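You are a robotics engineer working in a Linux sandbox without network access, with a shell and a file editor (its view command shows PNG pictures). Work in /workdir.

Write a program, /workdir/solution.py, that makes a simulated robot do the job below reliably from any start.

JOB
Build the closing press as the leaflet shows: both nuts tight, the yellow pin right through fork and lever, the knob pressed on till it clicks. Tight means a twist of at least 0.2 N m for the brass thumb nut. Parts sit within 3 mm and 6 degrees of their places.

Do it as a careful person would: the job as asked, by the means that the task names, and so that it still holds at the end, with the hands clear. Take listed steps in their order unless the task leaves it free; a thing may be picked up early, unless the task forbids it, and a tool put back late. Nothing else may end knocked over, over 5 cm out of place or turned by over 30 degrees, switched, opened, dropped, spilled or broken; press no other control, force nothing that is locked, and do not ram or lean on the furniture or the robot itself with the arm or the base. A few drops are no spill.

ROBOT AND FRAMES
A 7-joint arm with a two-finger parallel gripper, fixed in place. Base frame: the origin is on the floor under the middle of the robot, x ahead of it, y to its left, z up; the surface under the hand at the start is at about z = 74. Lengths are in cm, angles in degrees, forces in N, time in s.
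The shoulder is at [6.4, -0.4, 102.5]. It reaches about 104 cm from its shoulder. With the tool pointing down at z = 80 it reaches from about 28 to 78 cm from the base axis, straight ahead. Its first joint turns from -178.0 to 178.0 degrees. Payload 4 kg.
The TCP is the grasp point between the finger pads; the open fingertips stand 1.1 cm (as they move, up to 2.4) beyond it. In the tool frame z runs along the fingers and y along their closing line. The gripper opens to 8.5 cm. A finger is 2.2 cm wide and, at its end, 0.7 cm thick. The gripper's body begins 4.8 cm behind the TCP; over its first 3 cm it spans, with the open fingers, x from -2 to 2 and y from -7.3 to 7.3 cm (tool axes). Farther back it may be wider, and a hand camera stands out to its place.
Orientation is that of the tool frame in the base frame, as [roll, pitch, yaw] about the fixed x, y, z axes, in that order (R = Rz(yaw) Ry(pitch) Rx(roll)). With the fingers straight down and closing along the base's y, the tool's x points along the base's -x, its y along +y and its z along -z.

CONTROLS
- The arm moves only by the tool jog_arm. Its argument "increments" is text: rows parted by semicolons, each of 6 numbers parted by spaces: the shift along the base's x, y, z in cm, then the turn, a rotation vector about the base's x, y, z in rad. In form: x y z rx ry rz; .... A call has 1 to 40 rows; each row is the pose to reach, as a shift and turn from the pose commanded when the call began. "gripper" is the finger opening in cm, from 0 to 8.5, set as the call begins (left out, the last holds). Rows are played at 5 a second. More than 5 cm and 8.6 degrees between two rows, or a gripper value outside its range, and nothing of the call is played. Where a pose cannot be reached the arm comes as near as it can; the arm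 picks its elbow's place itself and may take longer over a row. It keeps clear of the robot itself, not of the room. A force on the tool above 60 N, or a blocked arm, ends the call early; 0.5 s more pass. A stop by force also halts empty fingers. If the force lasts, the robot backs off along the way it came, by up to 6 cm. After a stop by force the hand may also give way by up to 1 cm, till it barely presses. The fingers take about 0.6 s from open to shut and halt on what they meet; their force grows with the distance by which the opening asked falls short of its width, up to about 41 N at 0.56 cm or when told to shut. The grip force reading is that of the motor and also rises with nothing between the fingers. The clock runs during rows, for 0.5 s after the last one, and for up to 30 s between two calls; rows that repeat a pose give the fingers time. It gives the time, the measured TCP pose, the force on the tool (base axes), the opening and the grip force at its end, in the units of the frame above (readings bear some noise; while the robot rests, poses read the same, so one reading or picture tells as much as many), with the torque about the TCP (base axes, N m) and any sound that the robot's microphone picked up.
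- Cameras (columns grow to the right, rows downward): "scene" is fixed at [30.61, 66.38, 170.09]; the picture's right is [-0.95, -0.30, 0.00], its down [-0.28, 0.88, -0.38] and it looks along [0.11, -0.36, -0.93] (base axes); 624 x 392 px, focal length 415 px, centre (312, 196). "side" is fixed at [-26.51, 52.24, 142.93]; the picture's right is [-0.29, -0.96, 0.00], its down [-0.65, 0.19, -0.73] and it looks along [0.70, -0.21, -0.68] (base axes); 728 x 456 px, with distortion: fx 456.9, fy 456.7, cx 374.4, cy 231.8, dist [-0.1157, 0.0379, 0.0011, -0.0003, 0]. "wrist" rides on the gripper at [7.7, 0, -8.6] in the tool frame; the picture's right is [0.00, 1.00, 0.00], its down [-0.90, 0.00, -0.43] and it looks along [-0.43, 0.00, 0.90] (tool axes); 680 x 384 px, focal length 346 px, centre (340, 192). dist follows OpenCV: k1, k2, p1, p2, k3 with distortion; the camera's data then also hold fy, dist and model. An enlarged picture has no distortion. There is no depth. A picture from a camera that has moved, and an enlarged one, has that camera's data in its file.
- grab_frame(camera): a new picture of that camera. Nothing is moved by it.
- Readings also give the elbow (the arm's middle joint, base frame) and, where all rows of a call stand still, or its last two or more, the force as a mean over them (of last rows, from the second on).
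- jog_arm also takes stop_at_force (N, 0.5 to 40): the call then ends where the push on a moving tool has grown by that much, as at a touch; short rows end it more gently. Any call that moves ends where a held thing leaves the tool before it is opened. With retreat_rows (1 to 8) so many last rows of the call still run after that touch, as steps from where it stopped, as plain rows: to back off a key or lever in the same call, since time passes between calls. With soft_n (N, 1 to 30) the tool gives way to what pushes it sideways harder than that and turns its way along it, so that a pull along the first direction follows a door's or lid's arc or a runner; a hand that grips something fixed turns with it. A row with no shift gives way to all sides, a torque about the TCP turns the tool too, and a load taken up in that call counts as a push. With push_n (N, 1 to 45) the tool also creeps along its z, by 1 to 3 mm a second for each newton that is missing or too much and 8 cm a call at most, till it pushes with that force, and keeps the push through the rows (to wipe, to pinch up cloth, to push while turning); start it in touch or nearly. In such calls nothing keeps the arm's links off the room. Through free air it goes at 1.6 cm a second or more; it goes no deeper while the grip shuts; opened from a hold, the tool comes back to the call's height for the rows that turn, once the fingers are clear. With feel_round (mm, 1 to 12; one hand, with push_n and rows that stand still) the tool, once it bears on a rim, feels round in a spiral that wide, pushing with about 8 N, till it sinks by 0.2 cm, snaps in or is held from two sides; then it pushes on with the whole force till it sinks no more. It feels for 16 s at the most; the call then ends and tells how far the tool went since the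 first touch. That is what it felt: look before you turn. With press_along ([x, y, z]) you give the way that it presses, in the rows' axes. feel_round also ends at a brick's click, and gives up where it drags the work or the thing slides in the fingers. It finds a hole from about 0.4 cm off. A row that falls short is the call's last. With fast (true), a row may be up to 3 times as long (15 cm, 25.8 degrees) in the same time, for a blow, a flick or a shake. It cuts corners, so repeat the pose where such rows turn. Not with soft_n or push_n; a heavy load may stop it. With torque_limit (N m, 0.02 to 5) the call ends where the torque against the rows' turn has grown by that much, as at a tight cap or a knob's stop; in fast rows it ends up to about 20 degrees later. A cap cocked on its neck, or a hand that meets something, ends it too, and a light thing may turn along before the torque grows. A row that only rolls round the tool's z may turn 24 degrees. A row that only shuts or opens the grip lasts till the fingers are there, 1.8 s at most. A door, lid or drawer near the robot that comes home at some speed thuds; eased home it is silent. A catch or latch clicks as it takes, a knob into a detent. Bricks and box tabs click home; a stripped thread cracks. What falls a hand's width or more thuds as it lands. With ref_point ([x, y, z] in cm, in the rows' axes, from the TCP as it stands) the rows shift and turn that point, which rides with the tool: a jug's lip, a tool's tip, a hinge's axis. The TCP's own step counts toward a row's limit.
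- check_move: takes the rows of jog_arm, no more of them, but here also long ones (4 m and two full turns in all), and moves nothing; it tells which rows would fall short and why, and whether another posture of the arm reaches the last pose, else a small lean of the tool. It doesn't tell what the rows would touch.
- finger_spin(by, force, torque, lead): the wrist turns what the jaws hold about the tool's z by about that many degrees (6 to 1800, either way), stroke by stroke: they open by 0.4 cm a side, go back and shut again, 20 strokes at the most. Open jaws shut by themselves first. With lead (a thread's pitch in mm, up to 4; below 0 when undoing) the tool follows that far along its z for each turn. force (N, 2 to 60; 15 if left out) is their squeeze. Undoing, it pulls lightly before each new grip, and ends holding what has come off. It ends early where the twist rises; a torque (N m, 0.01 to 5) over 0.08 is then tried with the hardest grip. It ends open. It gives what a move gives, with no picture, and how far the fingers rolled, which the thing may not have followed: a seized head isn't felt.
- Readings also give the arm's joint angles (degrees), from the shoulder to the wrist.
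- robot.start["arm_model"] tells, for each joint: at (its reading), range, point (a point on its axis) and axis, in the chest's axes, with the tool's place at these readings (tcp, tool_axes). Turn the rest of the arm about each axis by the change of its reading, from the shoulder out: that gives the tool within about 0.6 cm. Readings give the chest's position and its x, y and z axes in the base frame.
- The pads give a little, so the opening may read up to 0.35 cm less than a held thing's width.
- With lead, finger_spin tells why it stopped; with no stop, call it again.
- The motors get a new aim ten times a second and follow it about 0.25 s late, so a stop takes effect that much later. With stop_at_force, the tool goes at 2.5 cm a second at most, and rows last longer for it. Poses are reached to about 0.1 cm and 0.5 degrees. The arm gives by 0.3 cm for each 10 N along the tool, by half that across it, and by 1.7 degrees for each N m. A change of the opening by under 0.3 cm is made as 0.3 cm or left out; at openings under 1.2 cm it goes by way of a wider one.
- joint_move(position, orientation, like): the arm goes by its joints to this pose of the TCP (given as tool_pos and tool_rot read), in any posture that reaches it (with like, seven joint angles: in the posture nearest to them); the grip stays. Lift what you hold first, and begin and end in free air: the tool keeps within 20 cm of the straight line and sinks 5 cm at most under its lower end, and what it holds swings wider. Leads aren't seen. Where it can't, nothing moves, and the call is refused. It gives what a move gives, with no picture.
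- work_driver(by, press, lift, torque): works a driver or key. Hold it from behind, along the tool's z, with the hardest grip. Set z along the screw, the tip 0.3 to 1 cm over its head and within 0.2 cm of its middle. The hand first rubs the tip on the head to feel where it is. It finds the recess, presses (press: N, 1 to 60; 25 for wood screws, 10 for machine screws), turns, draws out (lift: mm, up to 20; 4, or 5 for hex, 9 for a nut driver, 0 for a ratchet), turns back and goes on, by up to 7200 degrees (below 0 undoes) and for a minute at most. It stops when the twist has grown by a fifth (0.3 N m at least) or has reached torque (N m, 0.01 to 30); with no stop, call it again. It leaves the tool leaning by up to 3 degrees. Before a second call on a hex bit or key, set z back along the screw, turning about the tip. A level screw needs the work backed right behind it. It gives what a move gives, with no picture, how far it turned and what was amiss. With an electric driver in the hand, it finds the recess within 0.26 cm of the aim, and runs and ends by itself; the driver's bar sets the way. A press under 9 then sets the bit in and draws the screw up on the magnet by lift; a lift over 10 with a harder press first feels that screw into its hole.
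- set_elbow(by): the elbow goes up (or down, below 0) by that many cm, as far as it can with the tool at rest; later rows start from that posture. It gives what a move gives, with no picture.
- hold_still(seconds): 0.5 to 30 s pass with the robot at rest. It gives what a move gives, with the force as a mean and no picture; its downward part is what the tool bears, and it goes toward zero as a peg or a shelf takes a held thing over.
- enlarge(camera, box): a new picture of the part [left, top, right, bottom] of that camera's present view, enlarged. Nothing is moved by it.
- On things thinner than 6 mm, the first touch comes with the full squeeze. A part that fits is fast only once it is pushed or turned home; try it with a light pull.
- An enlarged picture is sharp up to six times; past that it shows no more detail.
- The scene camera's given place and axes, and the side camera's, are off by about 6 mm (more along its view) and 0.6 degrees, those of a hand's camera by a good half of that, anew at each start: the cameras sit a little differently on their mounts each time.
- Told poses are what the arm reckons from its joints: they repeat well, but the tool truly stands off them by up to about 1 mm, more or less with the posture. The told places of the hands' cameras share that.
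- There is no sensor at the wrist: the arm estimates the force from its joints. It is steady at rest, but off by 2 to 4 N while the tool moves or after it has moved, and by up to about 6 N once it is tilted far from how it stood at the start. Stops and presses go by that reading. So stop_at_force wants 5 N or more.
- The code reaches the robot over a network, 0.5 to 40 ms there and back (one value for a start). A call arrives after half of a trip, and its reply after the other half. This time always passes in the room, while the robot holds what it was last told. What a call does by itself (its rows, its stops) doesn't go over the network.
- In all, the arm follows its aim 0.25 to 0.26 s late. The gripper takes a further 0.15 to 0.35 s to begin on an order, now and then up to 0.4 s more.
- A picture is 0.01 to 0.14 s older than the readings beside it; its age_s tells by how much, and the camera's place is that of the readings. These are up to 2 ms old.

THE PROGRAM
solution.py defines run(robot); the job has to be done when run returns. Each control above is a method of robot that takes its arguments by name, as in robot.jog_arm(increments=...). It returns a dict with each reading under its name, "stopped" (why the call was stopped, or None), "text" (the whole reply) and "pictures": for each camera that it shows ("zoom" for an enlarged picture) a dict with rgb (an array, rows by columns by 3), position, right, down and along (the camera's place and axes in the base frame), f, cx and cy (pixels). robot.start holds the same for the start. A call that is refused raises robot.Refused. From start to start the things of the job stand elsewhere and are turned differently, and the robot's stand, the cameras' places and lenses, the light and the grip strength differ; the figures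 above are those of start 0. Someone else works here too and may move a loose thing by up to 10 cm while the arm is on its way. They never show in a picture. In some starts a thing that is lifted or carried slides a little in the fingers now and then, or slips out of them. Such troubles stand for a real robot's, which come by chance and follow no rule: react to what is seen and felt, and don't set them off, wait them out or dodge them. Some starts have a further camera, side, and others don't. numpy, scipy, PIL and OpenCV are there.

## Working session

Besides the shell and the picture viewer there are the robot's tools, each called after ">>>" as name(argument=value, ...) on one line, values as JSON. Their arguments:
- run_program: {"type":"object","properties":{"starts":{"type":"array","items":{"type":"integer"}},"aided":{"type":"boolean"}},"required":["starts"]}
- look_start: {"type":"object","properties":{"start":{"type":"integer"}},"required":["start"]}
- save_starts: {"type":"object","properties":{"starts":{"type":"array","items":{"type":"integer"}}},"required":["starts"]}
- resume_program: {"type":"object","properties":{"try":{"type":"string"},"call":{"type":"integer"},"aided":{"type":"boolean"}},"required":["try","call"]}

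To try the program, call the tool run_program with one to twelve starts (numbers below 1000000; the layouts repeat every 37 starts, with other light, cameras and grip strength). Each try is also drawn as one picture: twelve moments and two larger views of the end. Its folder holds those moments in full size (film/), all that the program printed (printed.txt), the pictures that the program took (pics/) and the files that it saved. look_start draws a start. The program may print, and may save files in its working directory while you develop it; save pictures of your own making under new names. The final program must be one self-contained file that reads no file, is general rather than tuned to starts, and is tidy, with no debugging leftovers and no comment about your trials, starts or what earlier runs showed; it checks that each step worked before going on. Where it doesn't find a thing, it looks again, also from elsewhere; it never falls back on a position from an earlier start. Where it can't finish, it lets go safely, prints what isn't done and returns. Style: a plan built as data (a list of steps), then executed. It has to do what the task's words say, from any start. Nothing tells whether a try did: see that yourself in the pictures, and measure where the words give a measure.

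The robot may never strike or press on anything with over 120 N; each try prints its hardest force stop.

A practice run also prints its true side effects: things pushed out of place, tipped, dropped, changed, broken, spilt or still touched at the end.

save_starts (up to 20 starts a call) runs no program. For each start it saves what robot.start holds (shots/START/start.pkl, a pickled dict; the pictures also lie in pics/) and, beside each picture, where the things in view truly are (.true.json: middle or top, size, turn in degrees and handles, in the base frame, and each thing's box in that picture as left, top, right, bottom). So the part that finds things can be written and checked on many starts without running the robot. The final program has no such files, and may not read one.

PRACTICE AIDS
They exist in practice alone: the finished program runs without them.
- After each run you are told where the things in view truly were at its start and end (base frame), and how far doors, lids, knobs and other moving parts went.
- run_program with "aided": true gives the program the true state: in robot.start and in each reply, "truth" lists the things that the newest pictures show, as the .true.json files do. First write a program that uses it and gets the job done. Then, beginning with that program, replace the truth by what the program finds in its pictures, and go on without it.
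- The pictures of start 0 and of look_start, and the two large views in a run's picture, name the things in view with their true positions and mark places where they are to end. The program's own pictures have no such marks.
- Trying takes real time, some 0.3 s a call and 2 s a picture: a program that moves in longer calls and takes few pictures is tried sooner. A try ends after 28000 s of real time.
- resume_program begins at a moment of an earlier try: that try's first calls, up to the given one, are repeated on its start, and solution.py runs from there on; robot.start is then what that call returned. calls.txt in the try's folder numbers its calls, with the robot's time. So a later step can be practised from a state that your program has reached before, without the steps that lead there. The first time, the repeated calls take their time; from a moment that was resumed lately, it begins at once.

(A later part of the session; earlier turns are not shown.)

```bash
cd /workdir && cat src/40_hand.py src/50_bench.py
```

```text
# ---------------------------------------------------------------- the arm

class Trouble(Exception):
    """A step did not go as it should."""


class GiveUp(Exception):
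    """The job cannot be finished."""


SHOULDER_AT = np.array([6.0, 0.0, 102.5])
UPPER_ARM, FOREARM, WRIST_TO_TCP = 42.1, 31.4, 30.95
NEAREST, FARTHEST, WRIST_BEND = 26.5, 71.5, 110
DOWN = pose(turn=180 * X)  # fingers down, the camera toward +x


def azimuth(point):
    return np.degrees(np.arctan2(*(point - SHOULDER_AT)[1::-1]))


def tool_pose(at, twist, lean=(0, 0, 0)):
    """Twist 0 has the camera away from the robot; the lean is a turn in axes that look away from the robot."""
    return pose(at, azimuth(at) * Z) @ pose(turn=lean) @ pose(turn=twist * Z) @ DOWN


def twist_and_lean(tool):
    local = pose(turn=-azimuth(tool[:3, 3]) * Z) @ tool @ DOWN
    lean = unit(np.cross(Z, local[:3, 2])) * angle_between(Z, local[:3, 2])
    return yaw_of(pose(turn=-lean) @ local), lean


def wrist_of(tool):
    return tool[:3, 3] - WRIST_TO_TCP * tool[:3, 2] - SHOULDER_AT


def reachable(tool):
    """Whether the arm reaches this pose with its elbow up and with room left in its joints."""
    wrist = wrist_of(tool)
    span = np.linalg.norm(wrist)
    if not NEAREST <= span <= FARTHEST:
        return False
    along = (span ** 2 + UPPER_ARM ** 2 - FOREARM ** 2) / (2 * span)
    up = unit(Z - unit(wrist) * unit(wrist)[2])
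    elbow = along * unit(wrist) + np.sqrt(UPPER_ARM ** 2 - along ** 2) * up
    return angle_between(wrist - elbow, tool[:3, 2]) <= WRIST_BEND


def eased(tool):
    """The pose, shifted toward the robot and straightened as far as the arm needs."""
    twist, lean = twist_and_lean(tool)
    for share in np.linspace(1, 0, 21):
        easier = tool_pose(tool[:3, 3], twist, share * lean)
        wrist = wrist_of(easier)
        excess = np.linalg.norm(wrist[:2]) - np.sqrt(FARTHEST ** 2 - wrist[2] ** 2) + 0.01
        easier = shifted(easier, -max(excess, 0) * unit(wrist * (X + Y)))
        if reachable(easier):
            break
    return easier


def plain_posture(tool):
    """Rough joint angles for the pose with the elbow up, and swung away from the mast on the stand's left."""
    bearing = azimuth(tool[:3, 3])
    away = max(bearing - 60, 0)
    return [float(angle) for angle in (bearing - 0.7 * away, 25, -away, 70, 0, 90, twist_and_lean(tool)[0])]


class Hand:
    """The robot's moves and pictures, in poses. `holding` is the width of what the fingers are to keep hold of."""

    def __init__(self, robot):
        self.robot, self.mount, self.grey = robot, np.eye(4), None
        self.ceiling = robot.start['tool_pos'][2]
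        self.holding, self.sounds = None, ''
        self.note(robot.start)
        self.aim = self.tool

    def note(self, reply):
        self.reply, self.opening = reply, reply['width']
        self.sounds += str(reply.get('heard') or '')
        self.tool = pose(reply['tool_pos'])
        self.tool[:3, :3] = Rotation.from_euler('xyz', reply['tool_rot'], degrees=True).as_matrix()

    def call(self, name, **arguments):
        """A control that moves the arm by its own lights."""
        self.note(getattr(self.robot, name)(**arguments))
        self.aim = self.tool
        return self.reply

    def jog(self, path, **options):
        """Plays the poses as rows. Tells whether the last one was reached."""
        while path:
            count = sum(1 for _ in itertools.takewhile(lambda p: gap(p, self.aim)[1] < 165, path[:40]))
            rows, path = path[:count], path[count:]
            start = self.aim
            steps = [[*(p - start)[:3, 3], *np.radians(turn_of(p @ inv(start)))] for p in rows]
            text = '; '.join(' '.join(f'{value:.5f}' for value in step) for step in steps)
            self.note(self.robot.jog_arm(increments=text, **options))
            distance, angle = gap(self.tool, rows[-1])
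            if self.reply['stopped'] or distance > 1.2 or angle > 4:
                line = [blend(a, b, t) for a, b in zip([start, *rows], rows) for t in np.linspace(0, 1, 21)]
                nearest = min(line, key=lambda p: gap(p, self.tool)[0])
                self.aim = nearest if np.all(np.less(gap(nearest, self.tool), (0.3, 1.5))) else self.tool
            else:
                self.aim = rows[-1]
            if self.has_lost_hold():
                raise Trouble('the part slipped out of the fingers')
            if self.aim is not rows[-1]:
                return False
        return True

    def has_lost_hold(self):
        return self.holding is not None and self.opening < self.holding - 0.45

    def line(self, start, goal, step=4.0):
        distance, angle = gap(start, goal)
        count = int(max(distance / step, angle / 7.5)) + 1
        return [blend(start, goal, (k + 1) / count) for k in range(count)]

    def move(self, goal, step=4.0, **options):
        return self.jog(self.line(self.aim, goal, step), **options)

    def aloft(self, tool, extra=0):
        """The pose, raised to the travelling level or that much over it."""
        return eased(shifted(tool, max(self.ceiling + extra - tool[2, 3], 0) * Z))

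    def route(self, goal):
        """Up to the travelling level, round the robot and down again, the wrist never turning over its stop."""
        ends = [self.aloft(self.aim), self.aloft(goal)]
        polar = []
        for end in ends:
            at, (twist, lean) = end[:3, 3], twist_and_lean(end)
            polar.append(np.r_[azimuth(at), np.linalg.norm((at - SHOULDER_AT)[:2]), at[2], twist, lean])
        polar[0][3] -= 360 * np.round((polar[0][3] - self.reply['joint angles'][6]) / 360)
        marks = [ends[0]]
        for share in np.linspace(0, 1, 13)[1:]:
            bearing, radius, z, twist, *lean = polar[0] + share * (polar[1] - polar[0])
            at = SHOULDER_AT * (X + Y) + apply(pose(turn=bearing * Z), [radius, 0, z])
            marks.append(eased(tool_pose(at, twist, lean)))
        marks = [self.aim, *marks, goal]
        fine = [p for a, b in zip(marks, marks[1:]) for p in self.line(a, b, 0.5)]
        path = [self.aim]
        for here, ahead in zip(fine, fine[1:]):
            room = np.clip(0.8 + 0.7 * min(gap(here, self.aim)[0], gap(here, goal)[0]), 0, 4.5)
            if np.any(np.greater(gap(path[-1], ahead), (room, 8.2))):
                path.append(here)
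        return [*path[1:], goal]

    def travel(self, goal, **options):
        """Goes there through free air. Where the arm halts to keep clear of its own stand, it goes on by its joints."""
        for tries_left in (2, 1, 0):
            if self.jog(self.route(goal), **options):
                break
            why = self.reply['stopped'] or 'out of reach'
            if not tries_left or self.reply['stopped'] and "robot's body" not in why:
                raise Trouble(f'the arm did not get through ({why})')
            self.move(self.aloft(self.aim))
            self.swing(goal if tries_left == 1 else self.aim)
        self.aim = blend(self.aim, self.tool, 0.3 if np.all(np.less(gap(self.aim, self.tool), (0.2, 0.8))) else 1)

    def swing(self, tool):
        """Goes by the joints to high over that pose, into the plain posture."""
        goal = self.aloft(tool, 6)
        angles = Rotation.from_matrix(goal[:3, :3]).as_euler('xyz', degrees=True)
        with contextlib.suppress(self.robot.Refused):
            self.call('joint_move', position=goal[:3, 3].tolist(), orientation=angles.tolist(), like=plain_posture(goal))

    def unfold(self):
        """Rises and takes the plain posture, with the wrist well away from its stops."""
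        at = SHOULDER_AT * (X + Y) + apply(pose(turn=azimuth(self.aim[:3, 3]) * Z), [46, 0, self.ceiling])
        self.travel(tool_pose(at, np.clip(self.reply['joint angles'][6], -100, 100)), gripper=WIDE_OPEN)
        if abs(self.reply['joint angles'][2]) > 40:
            self.swing(self.aim)

    def lift_elbow(self):
        if not plain_posture(self.aim)[2] - 30 < self.reply['joint angles'][2] < 30:
            self.call('set_elbow', by=10)

    def bear(self, way, force, rows, **options):
        """Pushes that way with a steady force while the tool is free to give."""
        self.jog([self.aim] * rows, push_n=force, press_along=way.tolist(), **options)
        self.aim = self.tool if self.reply['stopped'] else shifted(self.tool, 0.03 * force * way)

    def unwind(self, goal):
        """Back to that pose after a spin, the way that the wrist came."""
        rough = twist_and_lean(goal)[0] - self.reply['joint angles'][6]
        half_way = turned(goal, -(rough + wrap(yaw_of(goal @ inv(self.aim)) - rough)) / 2 * Z)
        self.jog(self.line(self.aim, half_way) + self.line(half_way, goal))

    def grip(self, opening):
        self.jog([self.aim] * 4, gripper=float(opening))

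    def fingers(self):
        """The hand as a body, for what it hides."""
        blocks = hand_blocks(self.opening, self.opening)[2:4]
        backs = [box(x, (s * (y[0] + 0.3), s * y[1]), z) for x, y, z in blocks for s in SIDES]
        return Body(pads(self.opening) + backs, self.tool)

    def picture(self, box):
        reply = self.robot.enlarge(camera='wrist', box=[float(edge) for edge in box])
        return View(reply['pictures']['zoom'], self.mount, self.grey)

    def close_up(self, points, margin=0.7):
        """A picture enlarged to hold these points and a margin (cm) round them."""
        p = apply(inv(self.tool @ WRIST_CAMERA @ self.mount), points)
        depth = np.maximum(p[:, 2:], 1)
        low, high = (np.clip(pick(FOCAL * (p[:, :2] + s * margin) / depth, axis=0) + PICTURE / 2, 0, PICTURE)
                     for pick, s in ((np.min, -1), (np.max, 1)))
        half = PICTURE / 2 * max(*(high - low) / PICTURE, 0.3)
        middle = np.clip((low + high) / 2, half, PICTURE - half)
        return self.picture(np.round([*(middle - half), *(middle + half)]))
# ---------------------------------------------------------------- the bench

TABLE_GUESS = 74.0
OVER_FINGERS = (122, 0, 558, 245)  # the part of the wrist picture that the fingers stay out of
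FINGERS = (110, 124, 570, 384)
WORK_AREA, WORK_HALF = (-3, -3, 0), (38, 30)  # round the base, in its frame
LEAFLETS_FROM, LEAFLET_SLOPE = 11, 2.05  # what stands that far behind the base is a leaflet, leaning back


Thing = namedtuple('Thing', 'part pose')


def body_of(thing):
    return Body(thing.part.solids, thing.pose)


def middle_of(thing):
    return apply(thing.pose, thing.part.middle)


def off_usual(part, at):
    """By how many degrees the part at that pose is tipped from its usual rest."""
    return abs(angle_between(at[:3, 2], Z) - angle_between(part.rests[0][:3, 2], Z))


def is_usual(thing):
    return off_usual(*thing) < 15


def is_large(part):
    return np.ptp(part.skin) > 8


def better(tight, wide, part):
    """The fit with less freedom, unless the other one is clearly better."""
    return wide if wide.score > tight.score + 0.06 + max(solid.error for solid in part.solids) else tight


class Bench:
    """What the robot knows of the table, and the looks that it takes. `hint` is a part that has just left the hand."""

    def __init__(self, hand):
        self.hand = hand
        self.frame = pose(TABLE_GUESS * Z)
        self.built, self.loose, self.hint = [], [], None

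    def look(self, point, twist, distance, lean=(0, 0, 0), **options):
        """A picture of that point from the travelling level or above, the tool leaning as far as the reach asks."""
        ray = WRIST_CAMERA[:3, :3] @ unit(np.r_[np.reshape(OVER_FINGERS, (2, 2)).mean(0) - PICTURE / 2, FOCAL])
        for extra in sorted(range(-50, 41, 5), key=abs):
            tool = tool_pose(point, twist, np.add(lean, extra * Y)) @ pose(-WRIST_CAMERA[:3, 3] - distance * ray)
            along = tool[:3, :3] @ ray
            tool = shifted(tool, along * max(self.hand.ceiling - tool[2, 3], 0) / along[2])
            if reachable(tool):
                self.hand.travel(tool, **options)
                self.hand.lift_elbow()
                return self.hand.picture(OVER_FINGERS)
        raise Trouble('no place to look from')

    def find_base(self):
        hand = self.hand
        hand.ceiling = TABLE_GUESS + 40
        hand.unfold()
        first = azimuth(hand.aim[:3, 3])
        for bearing in (first + turn for turn in (0, 40, -40, 80, -80, 120, -120)):
            if abs(bearing) > 120:
                continue
            centre = pose(SHOULDER_AT * (X + Y) + TABLE_GUESS * Z, bearing * Z) @ pose(56 * X)
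            wide = self.look(centre[:3, 3], 0, 66)
            for guess, score in Plan([wide], centre, (24, 40), 0.25).spot(BASE, pose(), 2):
                if score > 0.3 and self.confirm_base(guess):
                    return
        raise Trouble('the base of the press is not to be seen')

    def confirm_base(self, guess):
        """Checks the guess from near by; then measures the base and the camera's mount together."""
        hand = self.hand
        if guess[:2, 1] @ (guess[:3, 3] - SHOULDER_AT)[:2] < 0:
            guess = turned(guess, 180 * Z)
        views = [self.look(guess[:3, 3], 0, 48)]
        fit = fit_body(views, Body(BASE.solids, guess), (1.2, 1.2, 0.6, 0, 0, 4))
        if fit.score < 0.6:
            return False
        hand.ceiling = fit.pose[2, 3] + 23
        middle = fit.pose[:3, 3] + 3 * Z
        views += [self.look(middle, *how) for how in (
            (-60, 42, -22 * X), (-100, 29), (0, 29, -25 * Y), (100, 29), (60, 42, 22 * X))]
        fingers = hand.picture(FINGERS)
        fingers.told = inv(hand.tool) @ fingers.told
        hand.mount, self.frame = calibrate(views, [(fingers, hand.opening)], fit.pose, np.eye(4))
        plate = apply(self.frame, [(x, y, PLATE) for x in (-3, 0, 3) for y in (-3, 3)])
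        hand.grey = np.median([v.tones(v.project(plate)) for v in views], axis=(0, 1))
        self.built = [Thing(BASE, self.frame)]
        return True

    def measure(self, views, guess):
        """Fits a guess to the views, lying flat or propped up. Gives how well it shows there, and the thing."""
        others = [body_of(o) for o in self.built + self.loose if 1 < gap(o.pose, guess.pose)[0] < 14]
        views = [view for view in views if view.shows(view.project(middle_of(guess)), -20)]
        turn = 0 if on_end(guess.pose) and not guess.part.fold else 5
        pivot = pose(middle_of(guess))
        flat, propped = (fit_body(views, body_of(guess), spread, others, pivot=pivot)
                         for spread in ((0.3, 0.3, 0.1, 0, 0, turn), (0.4, 0.4, 0.4, 8, 8, turn)))
        fit = better(flat, propped, guess.part)
        found = Thing(guess.part, fit.pose)
        return fit.score * (colour_share(views, body_of(found), others) > 0.3), found

    def candidates(self, plans, part, rests, taken, most):
        """Where the part may lie in these ways, the likeliest first, leaving out the room of the things `taken`."""
        def is_free(guess, level):
            middle = middle_of(guess)
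            column = np.linspace([*middle[:2], level + 0.5], middle + 2 * Z, 5)
            return all(body_of(other).distance(column).min() > 0.3 for other in taken)

        found = []
        for plan, rest in itertools.product(plans, rests):
            guesses = [(Thing(part, at), merit) for at, merit in plan.spot(part, rest, 12) if merit > 0.18]
            for guess, merit in [pair for pair in guesses if is_free(pair[0], plan.corner[2, 3])][:most]:
                score, thing = self.measure(plan.views, guess)
                if score > 0.5 and self.is_borne(thing):
                    found.append((score + 0.3 * merit + 0.08 * is_usual(thing), thing))
        return [thing for _, thing in sorted(found, key=lambda pair: -pair[0])]

    def is_borne(self, thing):
        """Whether the thing reaches down to the table or to another thing, and not into the table."""
        skin = skin_of([thing])
        height = skin[:, 2].min() - self.frame[2, 3]
        gaps = [body_of(other).distance(skin).min() for other in self.built + self.loose]
        return height > -0.6 and min(height, *gaps) < 0.5

    def scan(self, twist=80):
        """Views of the whole work area, each spot from two sides."""
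        spots = [(x, y) for x in (-23, -2, 19) for y in (-16, 9)]
        return [self.look(apply(self.frame, [x, y, 0]), side * twist, 42)
                for side in (1, -1) for x, y in spots[::side]]

    def survey(self, wanted, twist=80):
        """Looks over the whole work area and notes where the wanted parts and the rack lie. Gives the views."""
        views = self.scan(twist)
        fine, coarse = (Plan(views, self.frame @ pose(WORK_AREA), WORK_HALF, cell) for cell in (0.14, 0.25))
        self.loose = []
        for part in PLAINEST_FIRST:
            count = [RACK, *wanted].count(part)
            if count:
                plan = coarse if is_large(part) else fine
                self.loose += self.candidates([plan], part, part.rests[:1], self.built + self.loose, count + 2)[:count]
        return views

    def likeliest(self, views, part, centre, half, taken):
        """Where the part may lie, whichever way up: on that patch of the table, or on top of one of the larger things."""
        cell = 0.25 if is_large(part) else 0.14
        plans = [Plan(views, self.frame @ pose(centre), half, cell)]
        for other in self.built + self.loose:
            if is_large(other.part) and is_usual(other) and other.part is not part:
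                main = other.part.solids[0]
                plans.append(Plan(views, other.pose @ pose(main.mid + main.half * Z), main.half + 2, cell, on_mat=False))
        return self.candidates(plans, part, part.rests, taken, 3)

    def whereabouts(self, part, wanted):
        """The places that are worth a closer look for the part: as noted, then from new looks over the table."""
        yield from [thing for thing in (self.hint, *self.loose) if thing and thing.part is part]
        for twist in (80, 35):
            views = self.survey(wanted, twist)
            others = [thing for thing in self.loose if thing.part is not part]
            for taken in (self.built + others, self.built):
                yield from self.likeliest(views, part, WORK_AREA, WORK_HALF, taken)[:2]

    def find(self, part, wanted):
        """The part as it lies, and points on what stands round it."""
        for thing in self.whereabouts(part, wanted):
            unsure, self.hint = thing is self.hint, None
            found, around = self.examine(thing, unsure)
            if found:
                return found, around
        raise GiveUp(f'the {part.name} is not to be seen')

    def examine(self, thing, unsure):
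        """Looks at a noted thing from three sides, and again if it lies elsewhere.

        Gives it as it lies now and what stands round it, or None twice.
        """
        part = thing.part
        for _ in range(3):
            middle, side = middle_of(thing), np.sign(self.hand.reply['joint angles'][6]) or 1
            views = [self.look(middle, side * twist, 33, gripper=WIDE_OPEN) for twist in (95, 0, -95)]
            self.loose = [other for other in self.loose if other.part is not part or gap(other.pose, thing.pose)[0] > 1]
            score, thing = self.identify(views, thing, unsure)
            if score < 0.55:
                return None, None
            if np.linalg.norm(middle_of(thing) - middle) < 6:
                break
        self.loose.insert(0, thing)
        return thing, self.obstacles(views, thing)

    def identify(self, views, thing, unsure):
        """The thing where it is expected or, if that is in doubt, the best match round there; and how well it shows."""
        score, found = self.measure(views, thing)
        if unsure or score < 0.8:
            taken = self.built + [other for other in self.loose if other.part is thing.part]
            centre = apply(inv(self.frame), middle_of(thing)) * (X + Y)
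            for guess in self.likeliest(views, thing.part, centre, (18, 18), taken)[:1]:
                other_score, other = self.measure(views, guess)
                if other_score + 0.08 * is_usual(other) > score + 0.08 * is_usual(found) + 0.02:
                    return other_score, other
        return score, found

    def clearing(self, part):
        """A free place on the table within easy reach, and what stands round it."""
        views = self.scan()
        plan = Plan(views, self.frame @ pose(WORK_AREA), WORK_HALF, 0.25)
        room = plan.cell * cv2.distanceTransform((plan.layer('mat', 0)[0] > 0.45).astype(np.uint8), cv2.DIST_L2, 3)
        rows, columns = np.indices(room.shape)
        places = apply(plan.corner, plan.cell * np.stack([columns, rows, 0 * rows], -1))
        reach = np.linalg.norm((places - SHOULDER_AT)[..., :2], axis=-1)
        merit = np.minimum(room, np.ptp(part.skin) / 2 + 7) - 0.2 * np.abs(reach - 50).clip(6)
        merit -= 20 * (apply(inv(self.frame), places)[..., 1] > LEAFLETS_FROM - 5)
        place = self.frame.copy()
        place[:3, 3] = places.reshape(-1, 3)[merit.argmax()]
        return place, self.obstacles(views, Thing(part, place))

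    def obstacles(self, views, thing):
        """Points on all that stands near the thing: the known bodies, and the room that no view sees through.

        Where the table ends, there are points below its level.
        """
        known = self.built + [other for other in self.loose if gap(other.pose, thing.pose)[0] < 30]
        steps, levels = np.arange(-14, 14.1, 0.4), np.arange(0.4, 16, 0.5)
        local = np.stack(np.meshgrid(steps, steps, levels, indexing='ij'), -1)
        local += apply(inv(self.frame), middle_of(thing)) * (X + Y)
        grid, behind = apply(self.frame, local), local[..., 1] > LEAFLETS_FROM
        seen, free, table = np.zeros((3, *grid.shape[:3]), int)
        for view in views:
            pixels = view.project(grid)
            shown = view.shows(pixels)
            columns, rows = np.rint(pixels[shown]).astype(int).T
            on_table, strange, pale = (mask[rows, columns] for mask in regions(view, map(body_of, known)))
            seen += shown
            table[shown] += on_table
            free[shown] += ~(strange | pale & behind[shown])
        full = (seen > 1) & (free == 0)
        foot = full[:, :, :2].any(2)
        inside = 0.4 * cv2.distanceTransform(foot.astype(np.uint8), cv2.DIST_L2, 3)
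        depth = steps - np.maximum.accumulate(np.where(free[:, :, :2].all(2), steps, -20), axis=1)
        full &= levels < (np.where(behind[:, :, 0], 1 + LEAFLET_SLOPE * depth, 6 + 1.4 * inside) * foot)[..., None]
        shell = full & ~ndimage.binary_erosion(full, border_value=1)
        void = grid[:, :, 0][table[:, :, 0] == 0] - Z
        bodies = skin_of(other for other in known if other is not thing)
        return np.vstack([grid[shell], void, bodies, shade_of(self.built)])


def skin_of(things):
    return np.vstack([apply(thing.pose, thing.part.skin) for thing in things])


def shade_of(press):
    """Points round the room under the press's upper parts, which the hand cannot enter from above."""
    frame, cell = press[0].pose, np.array([0.3, 0.3, 0.8])
    cells = np.rint(apply(inv(frame), skin_of(press)) / cell).astype(int)
    corner = cells.min(0)
    full = np.zeros(np.ptp(cells, axis=0) + 1, bool)
    full[tuple((cells[cells[:, 2] > 6] - corner).T)] = True
    full = np.logical_or.accumulate(full[..., ::-1], axis=2)[..., ::-1]
    return apply(frame, (np.argwhere(full & ~ndimage.binary_erosion(full)) + corner) * cell)


def regions(view, bodies):
    """Masks of a view: the table, things on it other than these bodies, and pale things beyond it."""
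    def disc(size):
        return cv2.getStructuringElement(cv2.MORPH_ELLIPSE, (size, size))

    def opened(mask, size):
        return cv2.morphologyEx(mask.astype(np.uint8), cv2.MORPH_OPEN, disc(size))

    def hull(mask, pixels):
        cv2.fillConvexPoly(mask, cv2.convexHull(np.clip(pixels, -3000, 3000).astype(np.int32)), 1)

    mat = opened(view.mask('mat'), 3)
    table, known = np.zeros((2, *mat.shape), np.uint8)
    patches = ndimage.label(opened(mat, 9))[0]
    large = (patches > 0) & (np.bincount(patches.flat)[patches] > 0.008 * mat.size)
    hull(table, np.argwhere(large)[:, ::-1] if large.any() else np.zeros((1, 2)))
    for body in bodies:
        for solid in body.solids:
            hull(known, view.project(apply(body.pose, solid.skin())))
    unknown = (1 - mat) & (1 - cv2.dilate(known, disc(13)))
    pale = opened(view.mask('steel') & (view.tones()[..., 2] - view.grey[2] > -0.4), 5)
    pale = cv2.morphologyEx(pale, cv2.MORPH_CLOSE, disc(61))
    return [mask.astype(bool) for mask in (table, opened(table & unknown, 7), opened(pale & unknown, 7))]
```

```bash
cd /workdir && cat src/60_grip.py
```

```text
# ---------------------------------------------------------------- choosing a grip

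PLAY = 1.0  # how much wider than a part the fingers open
MARGINS = np.array([0.12, 0.12, 0.15, 0.3, 0.4, 0.4, 0.4, 0.4, 0.4, 0.5])  # the least room round each of hand_blocks
LEANS, MOST_LEAN = range(-50, 51, 5), 56

# tool: the pose that takes the part; in_hand: the part in the tool frame; seat: the part where it is let go.
Grip = namedtuple('Grip', 'cost tool width in_hand seat')


def lowest(tool, width):
    """The height of the hand's lowest point."""
    ends = hand_blocks(width, width + PLAY)
    ends[:, 1, 0] = -ends[:, 1, 1]
    return tool[2, 3] + (ends * tool[2, :3, None]).min(2).sum(1).min()


def effort(tool, width, obstacles, table):
    """How awkward a tool pose is, with the fingers round a part of that width; inf where it cannot be."""
    twist, lean = twist_and_lean(tool)
    if abs(twist) > 160 or np.linalg.norm(lean) > MOST_LEAN or not reachable(tool) or lowest(tool, width) < table + 0.1:
        return np.inf
    blocks = hand_blocks(width, width + PLAY)
    local = apply(inv(tool), obstacles)
    local[:, 1] = np.abs(local[:, 1])
    outside = np.maximum(blocks[:, None, :, 0] - local, local - blocks[:, None, :, 1]).clip(0)
    room = (np.sqrt(np.einsum('ijk,ijk->ij', outside, outside).min(1, initial=99)) / MARGINS).min()
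    if room < 1:
        return np.inf
    stretch = np.linalg.norm(wrist_of(tool))
    return (np.linalg.norm(lean) + 40 / min(room, 5) + 0.02 * abs(twist) + 0.6 * max(abs(twist) - 120, 0)
            + 2 * max(stretch - FARTHEST + 3, NEAREST + 2 - stretch, 0))


def closings(part, at, axis):
    """The level lines along which the fingers can shut on the part's axis."""
    if part.fold or axis is Z:
        return [s * at[:3, :3] @ axis for s in SIDES if abs(at[2, :3] @ axis) < 0.2]
    if on_end(at):
        return [pose(turn=yaw * Z)[:3, 1] for yaw in range(0, 360, 15)]
    return [s * np.cross(Z, at[:3, 2]) for s in SIDES]


def pinching(point, closing, width, lean=0):
    """The tool pose that has this point between its pads."""
    y = unit(closing * (X + Y))
    tool = np.eye(4)
    tool[:3] = np.column_stack([np.cross(y, -Z), y, -Z, point])
    return tool @ pose(turn=lean * Y) @ pose((PAD_POINT - fingertip(width)) * Z)


def squeezed(part, in_hand, axis):
    """The part in the tool frame once the pads have set it straight."""
    if not part.fold and axis is not Z:
        in_hand = in_hand @ pose(turn=np.degrees(np.arctan2(-in_hand[1, 0], in_hand[1, 1])) * Z)
    across = in_hand[:3, :3] @ axis
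    return turned(in_hand, np.degrees(np.cross(across, np.sign(across[1]) * Y)), apply(in_hand, part.middle))


def holds(thing):
    """All ways to take the thing, the plainest first: (what speaks against it, its pose, the hold, closing, lean)."""
    part, at = thing
    either_end = [at, at @ pose(part.flip * Z, 180 * Y)] if part.flip else [at]
    return sorted(((15 * min(rank, 1) + abs(lean), end, hold, closing, lean)
                   for end in either_end if not part.flip or end[2, 2] > -0.5
                   for rank, hold in enumerate(part.holds)
                   for closing in closings(part, end, hold[1]) for lean in LEANS), key=lambda way: way[0])


def taking(thing, hold, closing, lean, table):
    """The tool pose for that hold, raised a little where the hand would meet what the thing lies on."""
    point, _, width = hold
    tool = pinching(apply(thing.pose, point), closing, width, lean)
    floor = max(table, skin_of([thing])[:, 2].min() - 0.1)
    return shifted(tool, np.clip(floor + 0.16 - lowest(tool, width), 0, 1.3) * Z)


def beside_pads(thing, tool, width):
    """The points of the thing that do not lie between the pads."""
    skin = skin_of([thing])
    return skin[np.abs(apply(inv(tool), skin)[:, 1]) > width / 2 + 0.2]


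def best_grip(thing, around, seats, seat_effort, table):
    """The grip that is least awkward at both ends, or None. seat_effort(tool, width) rates the far end."""
    best, far_end = None, {}
    near = around[np.linalg.norm(around - middle_of(thing), axis=1) < 22]
    for against, at, hold, closing, lean in holds(thing):
        if best and against + 16 > best.cost:
            break
        tool, (_, axis, width) = taking(Thing(thing.part, at), hold, closing, lean, table), hold
        in_hand = squeezed(thing.part, inv(tool) @ at, axis)
        key = tuple(np.round(in_hand, 2).flat)
        if key not in far_end:
            far_end[key] = min((seat_effort(seat @ inv(in_hand), width), k) for k, seat in enumerate(seats))
        cost, index = far_end[key]
        if cost < (best.cost if best else np.inf):
            cost += against - abs(lean) + effort(tool, width, np.vstack([near, beside_pads(thing, tool, width)]), table)
        if cost < (best.cost if best else np.inf):
            best = Grip(cost, tool, width, in_hand, seats[index])
    return best


def best_roll(thing, around, table):
    """The tool poses that roll a thing upright by its handle while it stays on the table, or None."""
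    part, at = thing
    if not part.handle or is_usual(thing) or skin_of([thing])[:, 2].max() > table + 2:
        return None
    turn, (_, axis, width) = unit(np.cross(at[:3, 2], Z)) * off_usual(part, at), part.handle
    stages = [turned(at, share * turn, middle_of(thing)) for share in np.linspace(0, 1, 13)]
    stages = [shifted(p, (table + 0.1 - apply(p, part.skin)[:, 2].min()) * Z) for p in stages]
    best, least = None, np.inf
    for closing, lean in itertools.product(closings(part, at, axis), LEANS):
        tool = taking(thing, part.handle, closing, lean, table)
        path = [tool, *(p @ inv(at) @ tool for p in stages[1:])]
        cost = max(effort(p, width, around, table) for p in path[::6])
        if cost < least:
            best, least = path, cost
    return best


def lifting_cost(thing, around, table):
    """The cost of the least awkward grip, wherever the thing is to go."""
    grip = best_grip(thing, around, [thing.pose], lambda tool, width: 0, table)
    return grip.cost if grip else np.inf


def best_drag(thing, around, table):
    """The tool pose with the shut fingers on the thing's top, and the shift that brings it into the open; or None."""
    skin, middle = skin_of([thing]), middle_of(thing)
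    top = np.r_[middle[:2], skin[np.linalg.norm((skin - middle)[:, :2], axis=1) < 1, 2].max()]
    beside, everything = KDTree(around[around[:, 2] < top[2] + 0.3, :2]), KDTree(around[:, :2])

    def crowding(shift):
        return (0.6 - beside.query((skin + shift)[:, :2])[0]).clip(0).sum()

    def merit(shift):
        reach = np.linalg.norm((middle + shift - SHOULDER_AT)[:2])
        room = everything.query((skin + shift)[:, :2])[0].clip(0, 4)
        return room.min() + room.mean() - 0.2 * np.linalg.norm(shift) - 0.2 * max(abs(reach - 50) - 10, 0)

    shifts, limit = [], 1.1 * crowding(0) + 0.1
    for yaw in range(0, 360, 15):
        line = np.arange(0.5, 6.1, 0.5)[:, None] * pose(turn=yaw * Z)[:3, 0]
        shifts += list(itertools.takewhile(lambda shift: crowding(shift) <= limit, line))[3::2]
    tools = [pinching(top, pose(turn=yaw * Z)[:3, 1], 0, lean) for yaw in range(0, 360, 30) for lean in LEANS[2:-2]]
    tools = [shifted(tool, (top[2] - lowest(tool, 0)) * Z) for tool in tools]
    tools = sorted(((effort(tool, 0, around, table), tool) for tool in tools), key=lambda pair: pair[0])[:30]
    for shift in sorted(shifts, key=merit, reverse=True)[:30]:
        for _, tool in tools:
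            if all(effort(shifted(tool, share * shift), 0, around, table) < np.inf for share in (0, 1, 0.3, 0.65)):
                return tool, shift
    return None
```

```bash
cd /workdir && cat src/70_build.py
```

```text
# ---------------------------------------------------------------- building

PITCH = 1.25  # mm, the posts' thread
SPIN_TWISTS = [0.3] * 6 + [0.26] * 4  # N m asked of a nut, spin by spin: less where the pads slip on it
MOST_TWIST = 0.55
ATTEMPTS = 12
AWKWARD = 65  # the cost, at one end of a carry, above which a grip is better avoided
TOUCH, FIRM = 7, 12  # N: where a guarded move ends, in free air and in a fit


def variants(part, seat, round_step=15):
    """The poses in which the part fills its seat equally well."""
    return [seat @ pose(turn=turn * Z) for turn in np.arange(0, 360, 360 / part.fold if part.fold else round_step)]


def sits_at(found, seated, play):
    off = np.linalg.norm(middle_of(found) - middle_of(seated))
    return off < 0.25 + 0.1 * play and gap(found.pose, seated.pose)[1] < 5


def assembled(frame, steps):
    """The base and the parts of these steps, each in its place."""
    things = [Thing(BASE, frame)]
    for step in steps:
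        host = next(thing for thing in things if thing.part is step.host)
        things.append(Thing(step.part, host.pose @ step.seat))
    return things


class Builder:
    """Carries out a plan. `held` is the part in the fingers, with its pose in the tool frame."""

    def __init__(self, robot, plan):
        self.hand = Hand(robot)
        self.bench = Bench(self.hand)
        self.plan, self.shifted_for = plan, set()
        self.held, self.taken_from = None, None

    @property
    def table(self):
        return self.bench.frame[2, 3]

    @property
    def steps_left(self):
        return self.plan[max(len(self.bench.built) - 1, 0):]

    def press_before(self, step):
        return assembled(self.bench.frame, itertools.takewhile(lambda other: other is not step, self.plan))

    def host(self, step):
        return next(thing for thing in self.press_before(step) if thing.part is step.host)

    def carried(self):
        return Thing(self.held.part, self.hand.tool @ self.held.pose)

    def in_the_way(self, but=None):
        """What may hide things from the hand's camera."""
        things = [thing for thing in self.bench.built if thing.part is not but]
        return [self.hand.fingers(), *(body_of(thing) for thing in things)]

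    # ---- fetching

    def prepare(self):
        """Finds the base and the parts, and moves those away that the growing press would wall in."""
        bench = self.bench
        bench.find_base()
        views = bench.survey([step.part for step in self.plan])
        for part, step in {step.part: step for step in self.plan}.items():
            press = self.press_before(step)
            walls = np.vstack([skin_of(press), shade_of(press)])
            for thing in [t for t in bench.loose if t.part is part and gap(t.pose, bench.frame)[0] < 17]:
                around = bench.obstacles(views, thing)
                for _ in range(4):
                    if lifting_cost(thing, np.vstack([around, walls]), self.table) < AWKWARD:
                        break
                    try:
                        bench.hint = thing
                        thing, around = self.find(part)
                        if self.shift(step, thing, around):
                            break
                    except Trouble:
                        self.recover()
                    thing, around = self.find(part)

    def find(self, part):
        return self.bench.find(part, [step.part for step in self.steps_left])

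    def grip_for_seat(self, step, thing, around):
        host, press = self.host(step).pose, skin_of(self.press_before(step))

        def seat_effort(tool, width):
            sight = 0 if step.camera is None else 15 * (1 - tool[:3, 0] @ host[:3, :3] @ step.camera)
            return effort(shifted(tool, step.drop * Z), width, press, self.table) + sight

        return best_grip(thing, around, variants(step.part, host @ step.seat), seat_effort, self.table)

    def fetch(self, step):
        """Ends with the part in the fingers, held so that it can go in. Gives its seat, in the host's frame."""
        for _ in range(5):
            thing, around = self.find(step.part)
            grip = self.grip_for_seat(step, thing, around)
            if grip and (grip.cost < 2 * AWKWARD or step.name in self.shifted_for):
                self.take(thing, grip)
                return inv(self.host(step).pose) @ grip.seat
            self.shift(step, thing, around)
        raise Trouble(f'the {step.part.name} cannot be gripped for its seat')

    def shift(self, step, thing, around):
        """Rolls an awkward part upright, carries it to a free place or drags it into the open. True if it was carried."""
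        self.shifted_for.add(step.name)
        path = best_roll(thing, around, self.table)
        grip = not path and lifting_cost(thing, around, self.table) < np.inf and self.grip_for_clearing(step, thing, around)
        if path:
            self.roll(thing, path)
        elif grip:
            self.take(thing, grip)
            self.set_down(grip.seat)
        else:
            self.drag(thing, around)
        return bool(grip)

    def grip_for_clearing(self, step, thing, around):
        """A grip that lays the part on a free place, ready for its seat or else nearer to its usual rest."""
        part = thing.part
        place, there = self.bench.clearing(part)

        def seat_effort(tool, width):
            return effort(shifted(tool, 0.1 * Z), width, there, self.table) + abs(twist_and_lean(tool)[1][1])

        def is_ready(laid):
            return self.grip_for_seat(step, laid, there) or best_roll(laid, there, self.table)

        for rest in sorted(part.rests + part.tips, key=lambda rest: off_usual(part, rest)):
            places = [place @ pose(turn=yaw * Z) @ rest for yaw in range(0, 360, 30)]
            for choice in filter(None, ([at for at in places if is_ready(Thing(part, at))], places)):
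                seats = [seat for at in choice for seat in variants(part, at, 180)]
                grip = best_grip(thing, around, seats, seat_effort, self.table)
                if grip:
                    return grip
        return None

    def hover(self, thing, tool, width):
        """Goes over a tool pose at the thing and looks once more. Gives the pose, put right for what it sees."""
        hand, part = self.hand, thing.part
        rise = (min(skin_of([thing])[:, 2].max() - lowest(tool, width), 3) + 1.8) * Z
        hand.travel(shifted(tool, rise), gripper=width and width + PLAY)
        view, others = hand.close_up(skin_of([thing]), 1.2), self.in_the_way()
        turn = 0 if on_end(thing.pose) and not part.fold else 2
        fit = fit_body([view], body_of(thing), (0.15, 0.15, 0, 0, 0, turn), others, pivot=pose(middle_of(thing)))
        if fit.score < (0.45 if colour_share([view], Body(part.solids, fit.pose), others) > 0.2 else 0.7):
            raise Trouble(f'the {part.name} is no longer where it was')
        tool = fit.pose @ inv(thing.pose) @ tool
        hand.move(shifted(tool, rise))
        return tool

    def drag(self, thing, around):
        """Slides a part over the table with the shut fingers pressed on its top."""
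        hand, bench = self.hand, self.bench
        bench.loose = [other for other in bench.loose if other is not thing] + [thing]
        way = best_drag(thing, around, self.table)
        if not way:
            raise Trouble(f'the fingers have no room at the {thing.part.name}')
        tool, shift = self.hover(thing, way[0], 0), way[1]
        hand.move(shifted(tool, -0.5 * Z), step=0.2, stop_at_force=TOUCH)
        hand.move(shifted(hand.aim, -0.35 * Z), step=0.2)
        hand.move(shifted(hand.aim, shift), step=0.25, stop_at_force=FIRM)
        bench.hint = bench.loose[-1] = Thing(thing.part, shifted(thing.pose, (hand.tool - tool)[:3, 3] * (X + Y)))
        self.let_go()

    def pinch(self, thing, tool, width):
        """Shuts the fingers on the thing. Gives the tool pose, put right for where the thing was last seen."""
        hand, tool = self.hand, self.hover(thing, tool, width)
        if not hand.move(tool, step=0.5, stop_at_force=TOUCH):
            raise Trouble(f'the fingers met something on the way to the {thing.part.name}')
        hand.grip(0)
        if not -0.45 < hand.opening - width < 0.2:
            hand.grip(width + PLAY)
            raise Trouble(f'the fingers missed the {thing.part.name}')
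        self.bench.loose = [other for other in self.bench.loose if other is not thing]
        return tool

    def roll(self, thing, path):
        hand, width = self.hand, thing.part.handle[2]
        error = self.pinch(thing, path[0], width) @ inv(path[0])
        self.bench.hint = Thing(thing.part, error @ path[-1] @ inv(path[0]) @ thing.pose)
        hand.jog([error @ p for a, b in zip(path, path[1:]) for p in (blend(a, b, 0.5), b)])
        hand.grip(width + PLAY)
        self.let_go(-hand.aim[:3, 2])

    def take(self, thing, grip):
        hand, tool = self.hand, self.pinch(thing, grip.tool, grip.width)
        self.held, self.taken_from = Thing(thing.part, grip.in_hand), tool @ grip.in_hand
        hand.holding, hand.sounds = hand.opening, ''
        hand.move(shifted(hand.aim, 1.5 * Z), step=0.8)
        self.check_hold((0.15, 0.04, 0.04, 1.5, 0.8, 1))

    def check_hold(self, expected=(0.02, 0.02, 0.02, 0.3, 0.3, 0.3)):
        """Measures how the part sits in the fingers."""
        hand, part = self.hand, self.held.part
        body = body_of(self.carried())
        view = hand.close_up(body.skin())
        pivot = hand.tool @ pose((fingertip(hand.holding) - PAD_POINT) * Z)
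        fits = (fit_body([view], body, spread, self.in_the_way(), pivot=pivot)
                for spread in (expected, (0.4, 0.04, 0.4, 5, 10, 3)))
        self.held = Thing(part, inv(hand.tool) @ better(*fits, part).pose)

    def set_down(self, at):
        hand, part = self.hand, self.held.part
        hand.travel(shifted(at @ inv(self.held.pose), 2.5 * Z))
        self.check_hold()
        tool = at @ inv(self.held.pose)
        hand.move(shifted(tool, 1.2 * Z))
        hand.move(shifted(tool, -0.05 * Z), step=0.2, stop_at_force=TOUCH)
        self.bench.hint = Thing(part, at)
        self.bench.loose.append(self.bench.hint)
        self.let_go(-tool[:3, 2])

    def let_go(self, way=Z):
        """Opens the fingers if they hold something, and draws them away."""
        hand = self.hand
        width, self.held, hand.holding = hand.holding, None, None
        if width:
            hand.grip(min(width + PLAY, WIDE_OPEN))
        hand.move(shifted(hand.aim, 2.5 * way), step=1)

    def recover(self):
        """Gets the hand empty and free after a mishap."""
        if self.held and not self.hand.has_lost_hold():
            with contextlib.suppress(Trouble):
                return self.set_down(self.taken_from)
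        if self.held:
            part, at = self.held.part, middle_of(self.carried())
            self.bench.hint = Thing(part, pose([*at[:2], self.table]) @ part.rests[0])
        self.let_go()

    # ---- fitting

    def host_in(self, view, step, slack, others):
        """The host's pose as that view shows it, past these other bodies."""
        host, spread = self.host(step), (slack, slack, slack, step.play / 2, 0, 0.4 + step.play)
        fit = fit_body([view], body_of(host), spread, others, pivot=host.pose)
        return fit.pose if fit.score > 0.5 else host.pose

    def sight_host(self, step, thing):
        """The host's pose as the hand's camera sees it from here, past the thing that is being fitted."""
        view = self.hand.close_up(body_of(self.host(step)).skin())
        return self.host_in(view, step, 0.1, [*self.in_the_way(but=step.host), body_of(thing)])

    def line_up(self, step, seat):
        """Brings the part just short of where it enters. Gives the tool pose that has it home, and the way out."""
        hand, host = self.hand, self.host(step).pose
        out = (host @ seat)[:3, 2]
        ready = shifted(host @ seat @ inv(self.held.pose), (step.entry + 1.2) * out)
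        hand.move(ready) if gap(hand.aim, ready)[0] < 2 else hand.travel(ready)
        self.check_hold()
        home = self.sight_host(step, self.carried()) @ seat @ inv(self.held.pose)
        hand.move(shifted(home, (step.entry + 0.8) * out))
        hand.move(shifted(home, (step.entry + 0.3) * out), step=0.25, stop_at_force=TOUCH)
        return home, out

    def advance(self, home, out, until, force=TOUCH, step=0.12):
        """Goes along the axis, at the most till `until` is left. Gives what is left to go."""
        hand = self.hand
        hand.move(shifted(hand.aim, (until - (hand.aim - home)[:3, 3] @ out) * out), step=step, stop_at_force=force)
        return (hand.tool - home)[:3, 3] @ out

    def work_in(self, home, out, until):
        """Goes in till `until` is left, feeling its way where the part catches. Gives what is left to go."""
        left = self.advance(home, out, until - 0.15)
        for _ in range(3):
            note('left', left)
            if left < until + 0.15:
                break
            self.hand.bear(-out, 8, 5, feel_round=3)
            left = self.advance(home, out, until - 0.15, FIRM)
        return left

    def insert(self, step, seat):
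        """Slides the held part in and lets go of it. Where it sticks, it is drawn back and lined up anew."""
        for _ in range(3):
            home, out = self.line_up(step, seat)
            if self.work_in(home, out, step.drop) < step.drop + 0.4:
                return self.let_go()
            if self.advance(home, out, step.entry + 1.2, 2 * FIRM, 0.3) < step.entry:
                self.let_go()
                break
        raise Trouble(f'the {step.part.name} sticks')

    def come_to(self, step, seat, height, width, clear):
        """Brings the empty hand upright to `clear` short of a point on the seated part's axis, that far from its foot.

        Gives the tool pose that has the point between pads of that width, and the way out.
        """
        hand, host = self.hand, self.host(step).pose
        out = (host @ seat)[:3, 2]
        tools = [pinching(apply(host @ seat, height * Z), side * host[:3, 1], width) for side in SIDES]
        tool = min(tools, key=lambda tool: abs(twist_and_lean(tool)[0] - 20))
        ready, opening = shifted(tool, clear * out), width and width + PLAY
        hand.move(ready, gripper=opening) if np.all(np.less(gap(hand.aim, ready), 3)) else hand.travel(ready, gripper=opening)
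        home = self.sight_host(step, Thing(step.part, host @ seat)) @ inv(host) @ tool
        hand.move(shifted(home, clear * out))
        return home, out

    def screw_tight(self, step, seat, short):
        """Spins the nut down. It is tight when the twist asked for has come twice, with hard strokes in between."""
        hand, reached = self.hand, 0
        home, out = self.come_to(step, seat, 1.25, 2.65, 3.5)
        left = self.advance(home, out, max(short - 0.1, 0), step=0.5)
        for twist in SPIN_TWISTS:
            reply = hand.call('finger_spin', by=800, lead=PITCH, torque=twist)
            left = max(left - reply['fingers rolled'] / 3600 * PITCH, 0)
            hand.unwind(shifted(home, left * out))
            if reply['stopped'] and 'twist' not in reply['stopped']:
                raise Trouble(f"the nut would not turn ({reply['stopped']})")
            reached += bool(reply['stopped'])
            if reached == 2:
                return self.let_go()
            if reached:
                self.wring()
        raise Trouble('the nut does not come tight')

    def wring(self):
        """Turns the nut between the open fingers by a few slow strokes, hard gripped."""
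        hand, start, opening = self.hand, self.hand.aim, self.hand.opening
        for _ in range(3):
            hand.grip(0)
            hand.jog([start @ pose(turn=angle * Z) for angle in range(3, 28, 3)], torque_limit=MOST_TWIST)
            hand.grip(opening)
            hand.move(start)

    def push_home(self, step, seat, short):
        home, out = self.come_to(step, seat, 4.9, 0, short + 1.5)
        left = self.advance(home, out, -1, 15, 0.2)
        self.advance(home, out, left + 0.6, 2 * FIRM, 0.3)

    def press_on(self, step, seat, short):
        home, out = self.come_to(step, seat, 3.3, 0, short + 2.3)
        for force in (22, 30, 38):
            self.advance(home, out, -3, force, 0.15)
            self.advance(home, out, 1.2, 40, 0.3)
            if 'snap' in self.hand.sounds or 'click' in self.hand.sounds:
                return
        raise Trouble('the knob has not clicked')

    def inspect(self, step, seat):
        """Looks at the seat from two sides. Gives the part as it sits there or short of there, or None."""
        bench, host = self.bench, self.host(step)
        seated = Thing(step.part, host.pose @ seat)
        side = np.sign(self.hand.reply['joint angles'][6]) or 1
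        views = [bench.look(middle_of(seated), side * 70, 26, 30 * s * X - 28 * Y, gripper=WIDE_OPEN) for s in SIDES]
        others = [body_of(thing) for thing in (seated, *bench.built) if thing.part is not step.host]
        for view in views:
            view.pose = host.pose @ inv(self.host_in(view, step, 0.2, others)) @ view.pose
        best, others = Fit(None, 0.5, 0), [body_of(thing) for thing in bench.built]
        for short in np.arange(0, step.entry + 0.5, 0.8):
            at = seated.pose @ pose(short * Z)
            fit = fit_body(views, Body(step.part.solids, at), (0.15, 0.15, 0.4, 3, 3, 3 * bool(step.part.fold)),
                           others, pivot=at @ pose(step.part.middle))
            if fit.score > best.score + 0.05 and colour_share(views, Body(step.part.solids, fit.pose), others) > 0.25:
                best = fit
            if best.score > 0.75:
                break
        return Thing(step.part, best.pose) if best.count else None

    def do(self, step):
        """Carries a step through, going back as far as a mishap makes it needful."""
        seat, secured = None, False
        for _ in range(ATTEMPTS):
            try:
                if seat is None:
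                    seat = self.fetch(step)
                    self.insert(step, seat)
                seated, found = Thing(step.part, self.host(step).pose @ seat), self.inspect(step, seat)
                if found and step.secure and not secured:
                    step.secure(self, step, seat, (found.pose - seated.pose)[:3, 3] @ seated.pose[:3, 2])
                    secured, found = True, self.inspect(step, seat)
                note('verdict', found and (middle_of(found) - middle_of(seated), gap(found.pose, seated.pose)[1]))
                if found and sits_at(found, seated, step.play):
                    self.bench.hint = None
                    return self.bench.built.append(seated)
                secured = False
                if not (found and step.secure):
                    seat, self.bench.hint = None, found or self.bench.hint or seated
            except Trouble:
                self.recover()
        raise GiveUp(f'the {step.part.name} does not go into its place')


# seat: the part's pose in the frame of its host; entry: how far it travels from where it enters to its seat;
# drop: how far short of its seat it is let go; secure: what the empty hand does to it then;
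# camera: the side, in the host's frame, from which the seat shows best; play: degrees that the host can turn.
Step = namedtuple('Step', 'name part host seat entry drop secure camera play', defaults=(0, None, None, 0))

PLAN = [
    Step('die into the pocket', DIE, BASE, pose((0, 0, 0.8)), 0.8),
    Step('left spring', SPRING, BASE, pose((-POST_X, 0, PLATE)), 11.1, drop=1.6),
    Step('right spring', SPRING, BASE, pose((POST_X, 0, PLATE)), 11.1, drop=1.6),
    Step('ram bar onto the posts', RAM, BASE, pose((0, 0, 6.1)), 6.6),
    Step('punch into the ram bar', PUNCH, RAM, pose((0, 0, -1.4)), 2.8, drop=0.3),
    Step('left spacer', SPACER, BASE, pose((-POST_X, 0, 7.5)), 5.2),
    Step('right spacer', SPACER, BASE, pose((POST_X, 0, 7.5)), 5.2),
    Step('bridge onto the posts', BRIDGE, BASE, pose((0, 0, 9.6)), 3.1),
    Step('left thumb nut', NUT, BASE, pose((-POST_X, 0, 11)), 1.7, drop=0.85, secure=Builder.screw_tight),
    Step('right thumb nut', NUT, BASE, pose((POST_X, 0, 11)), 1.7, drop=0.85, secure=Builder.screw_tight),
    Step('push rod into the bridge', ROD, BRIDGE, pose((0, 0, -1.1)), 2.5),
    Step('lever into the fork', LEVER, BRIDGE, pose((0, 4, 2.8)), 2.2, camera=Y),
    Step('pin through fork and lever', PIN, BRIDGE, pose((-1.2, 4, 3.8), 90 * Y), 2.6, secure=Builder.push_home, camera=X),
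    Step('knob onto the lever', KNOB, LEVER, pose((0, -10.85, 1.4)), 1.3, drop=0.5, secure=Builder.press_on, camera=Y, play=2),
]


def run(robot):
    builder = Builder(robot, PLAN)
    try:
        builder.prepare()
        for step in PLAN:
            builder.do(step)
    except (GiveUp, Trouble, robot.Refused) as reason:
        print(f'Stopped: {reason}. Not done:', ', '.join(step.name for step in builder.steps_left))
        with contextlib.suppress(Trouble, robot.Refused):
            builder.recover()
    with contextlib.suppress(Trouble, robot.Refused):
        builder.hand.unfold()
```

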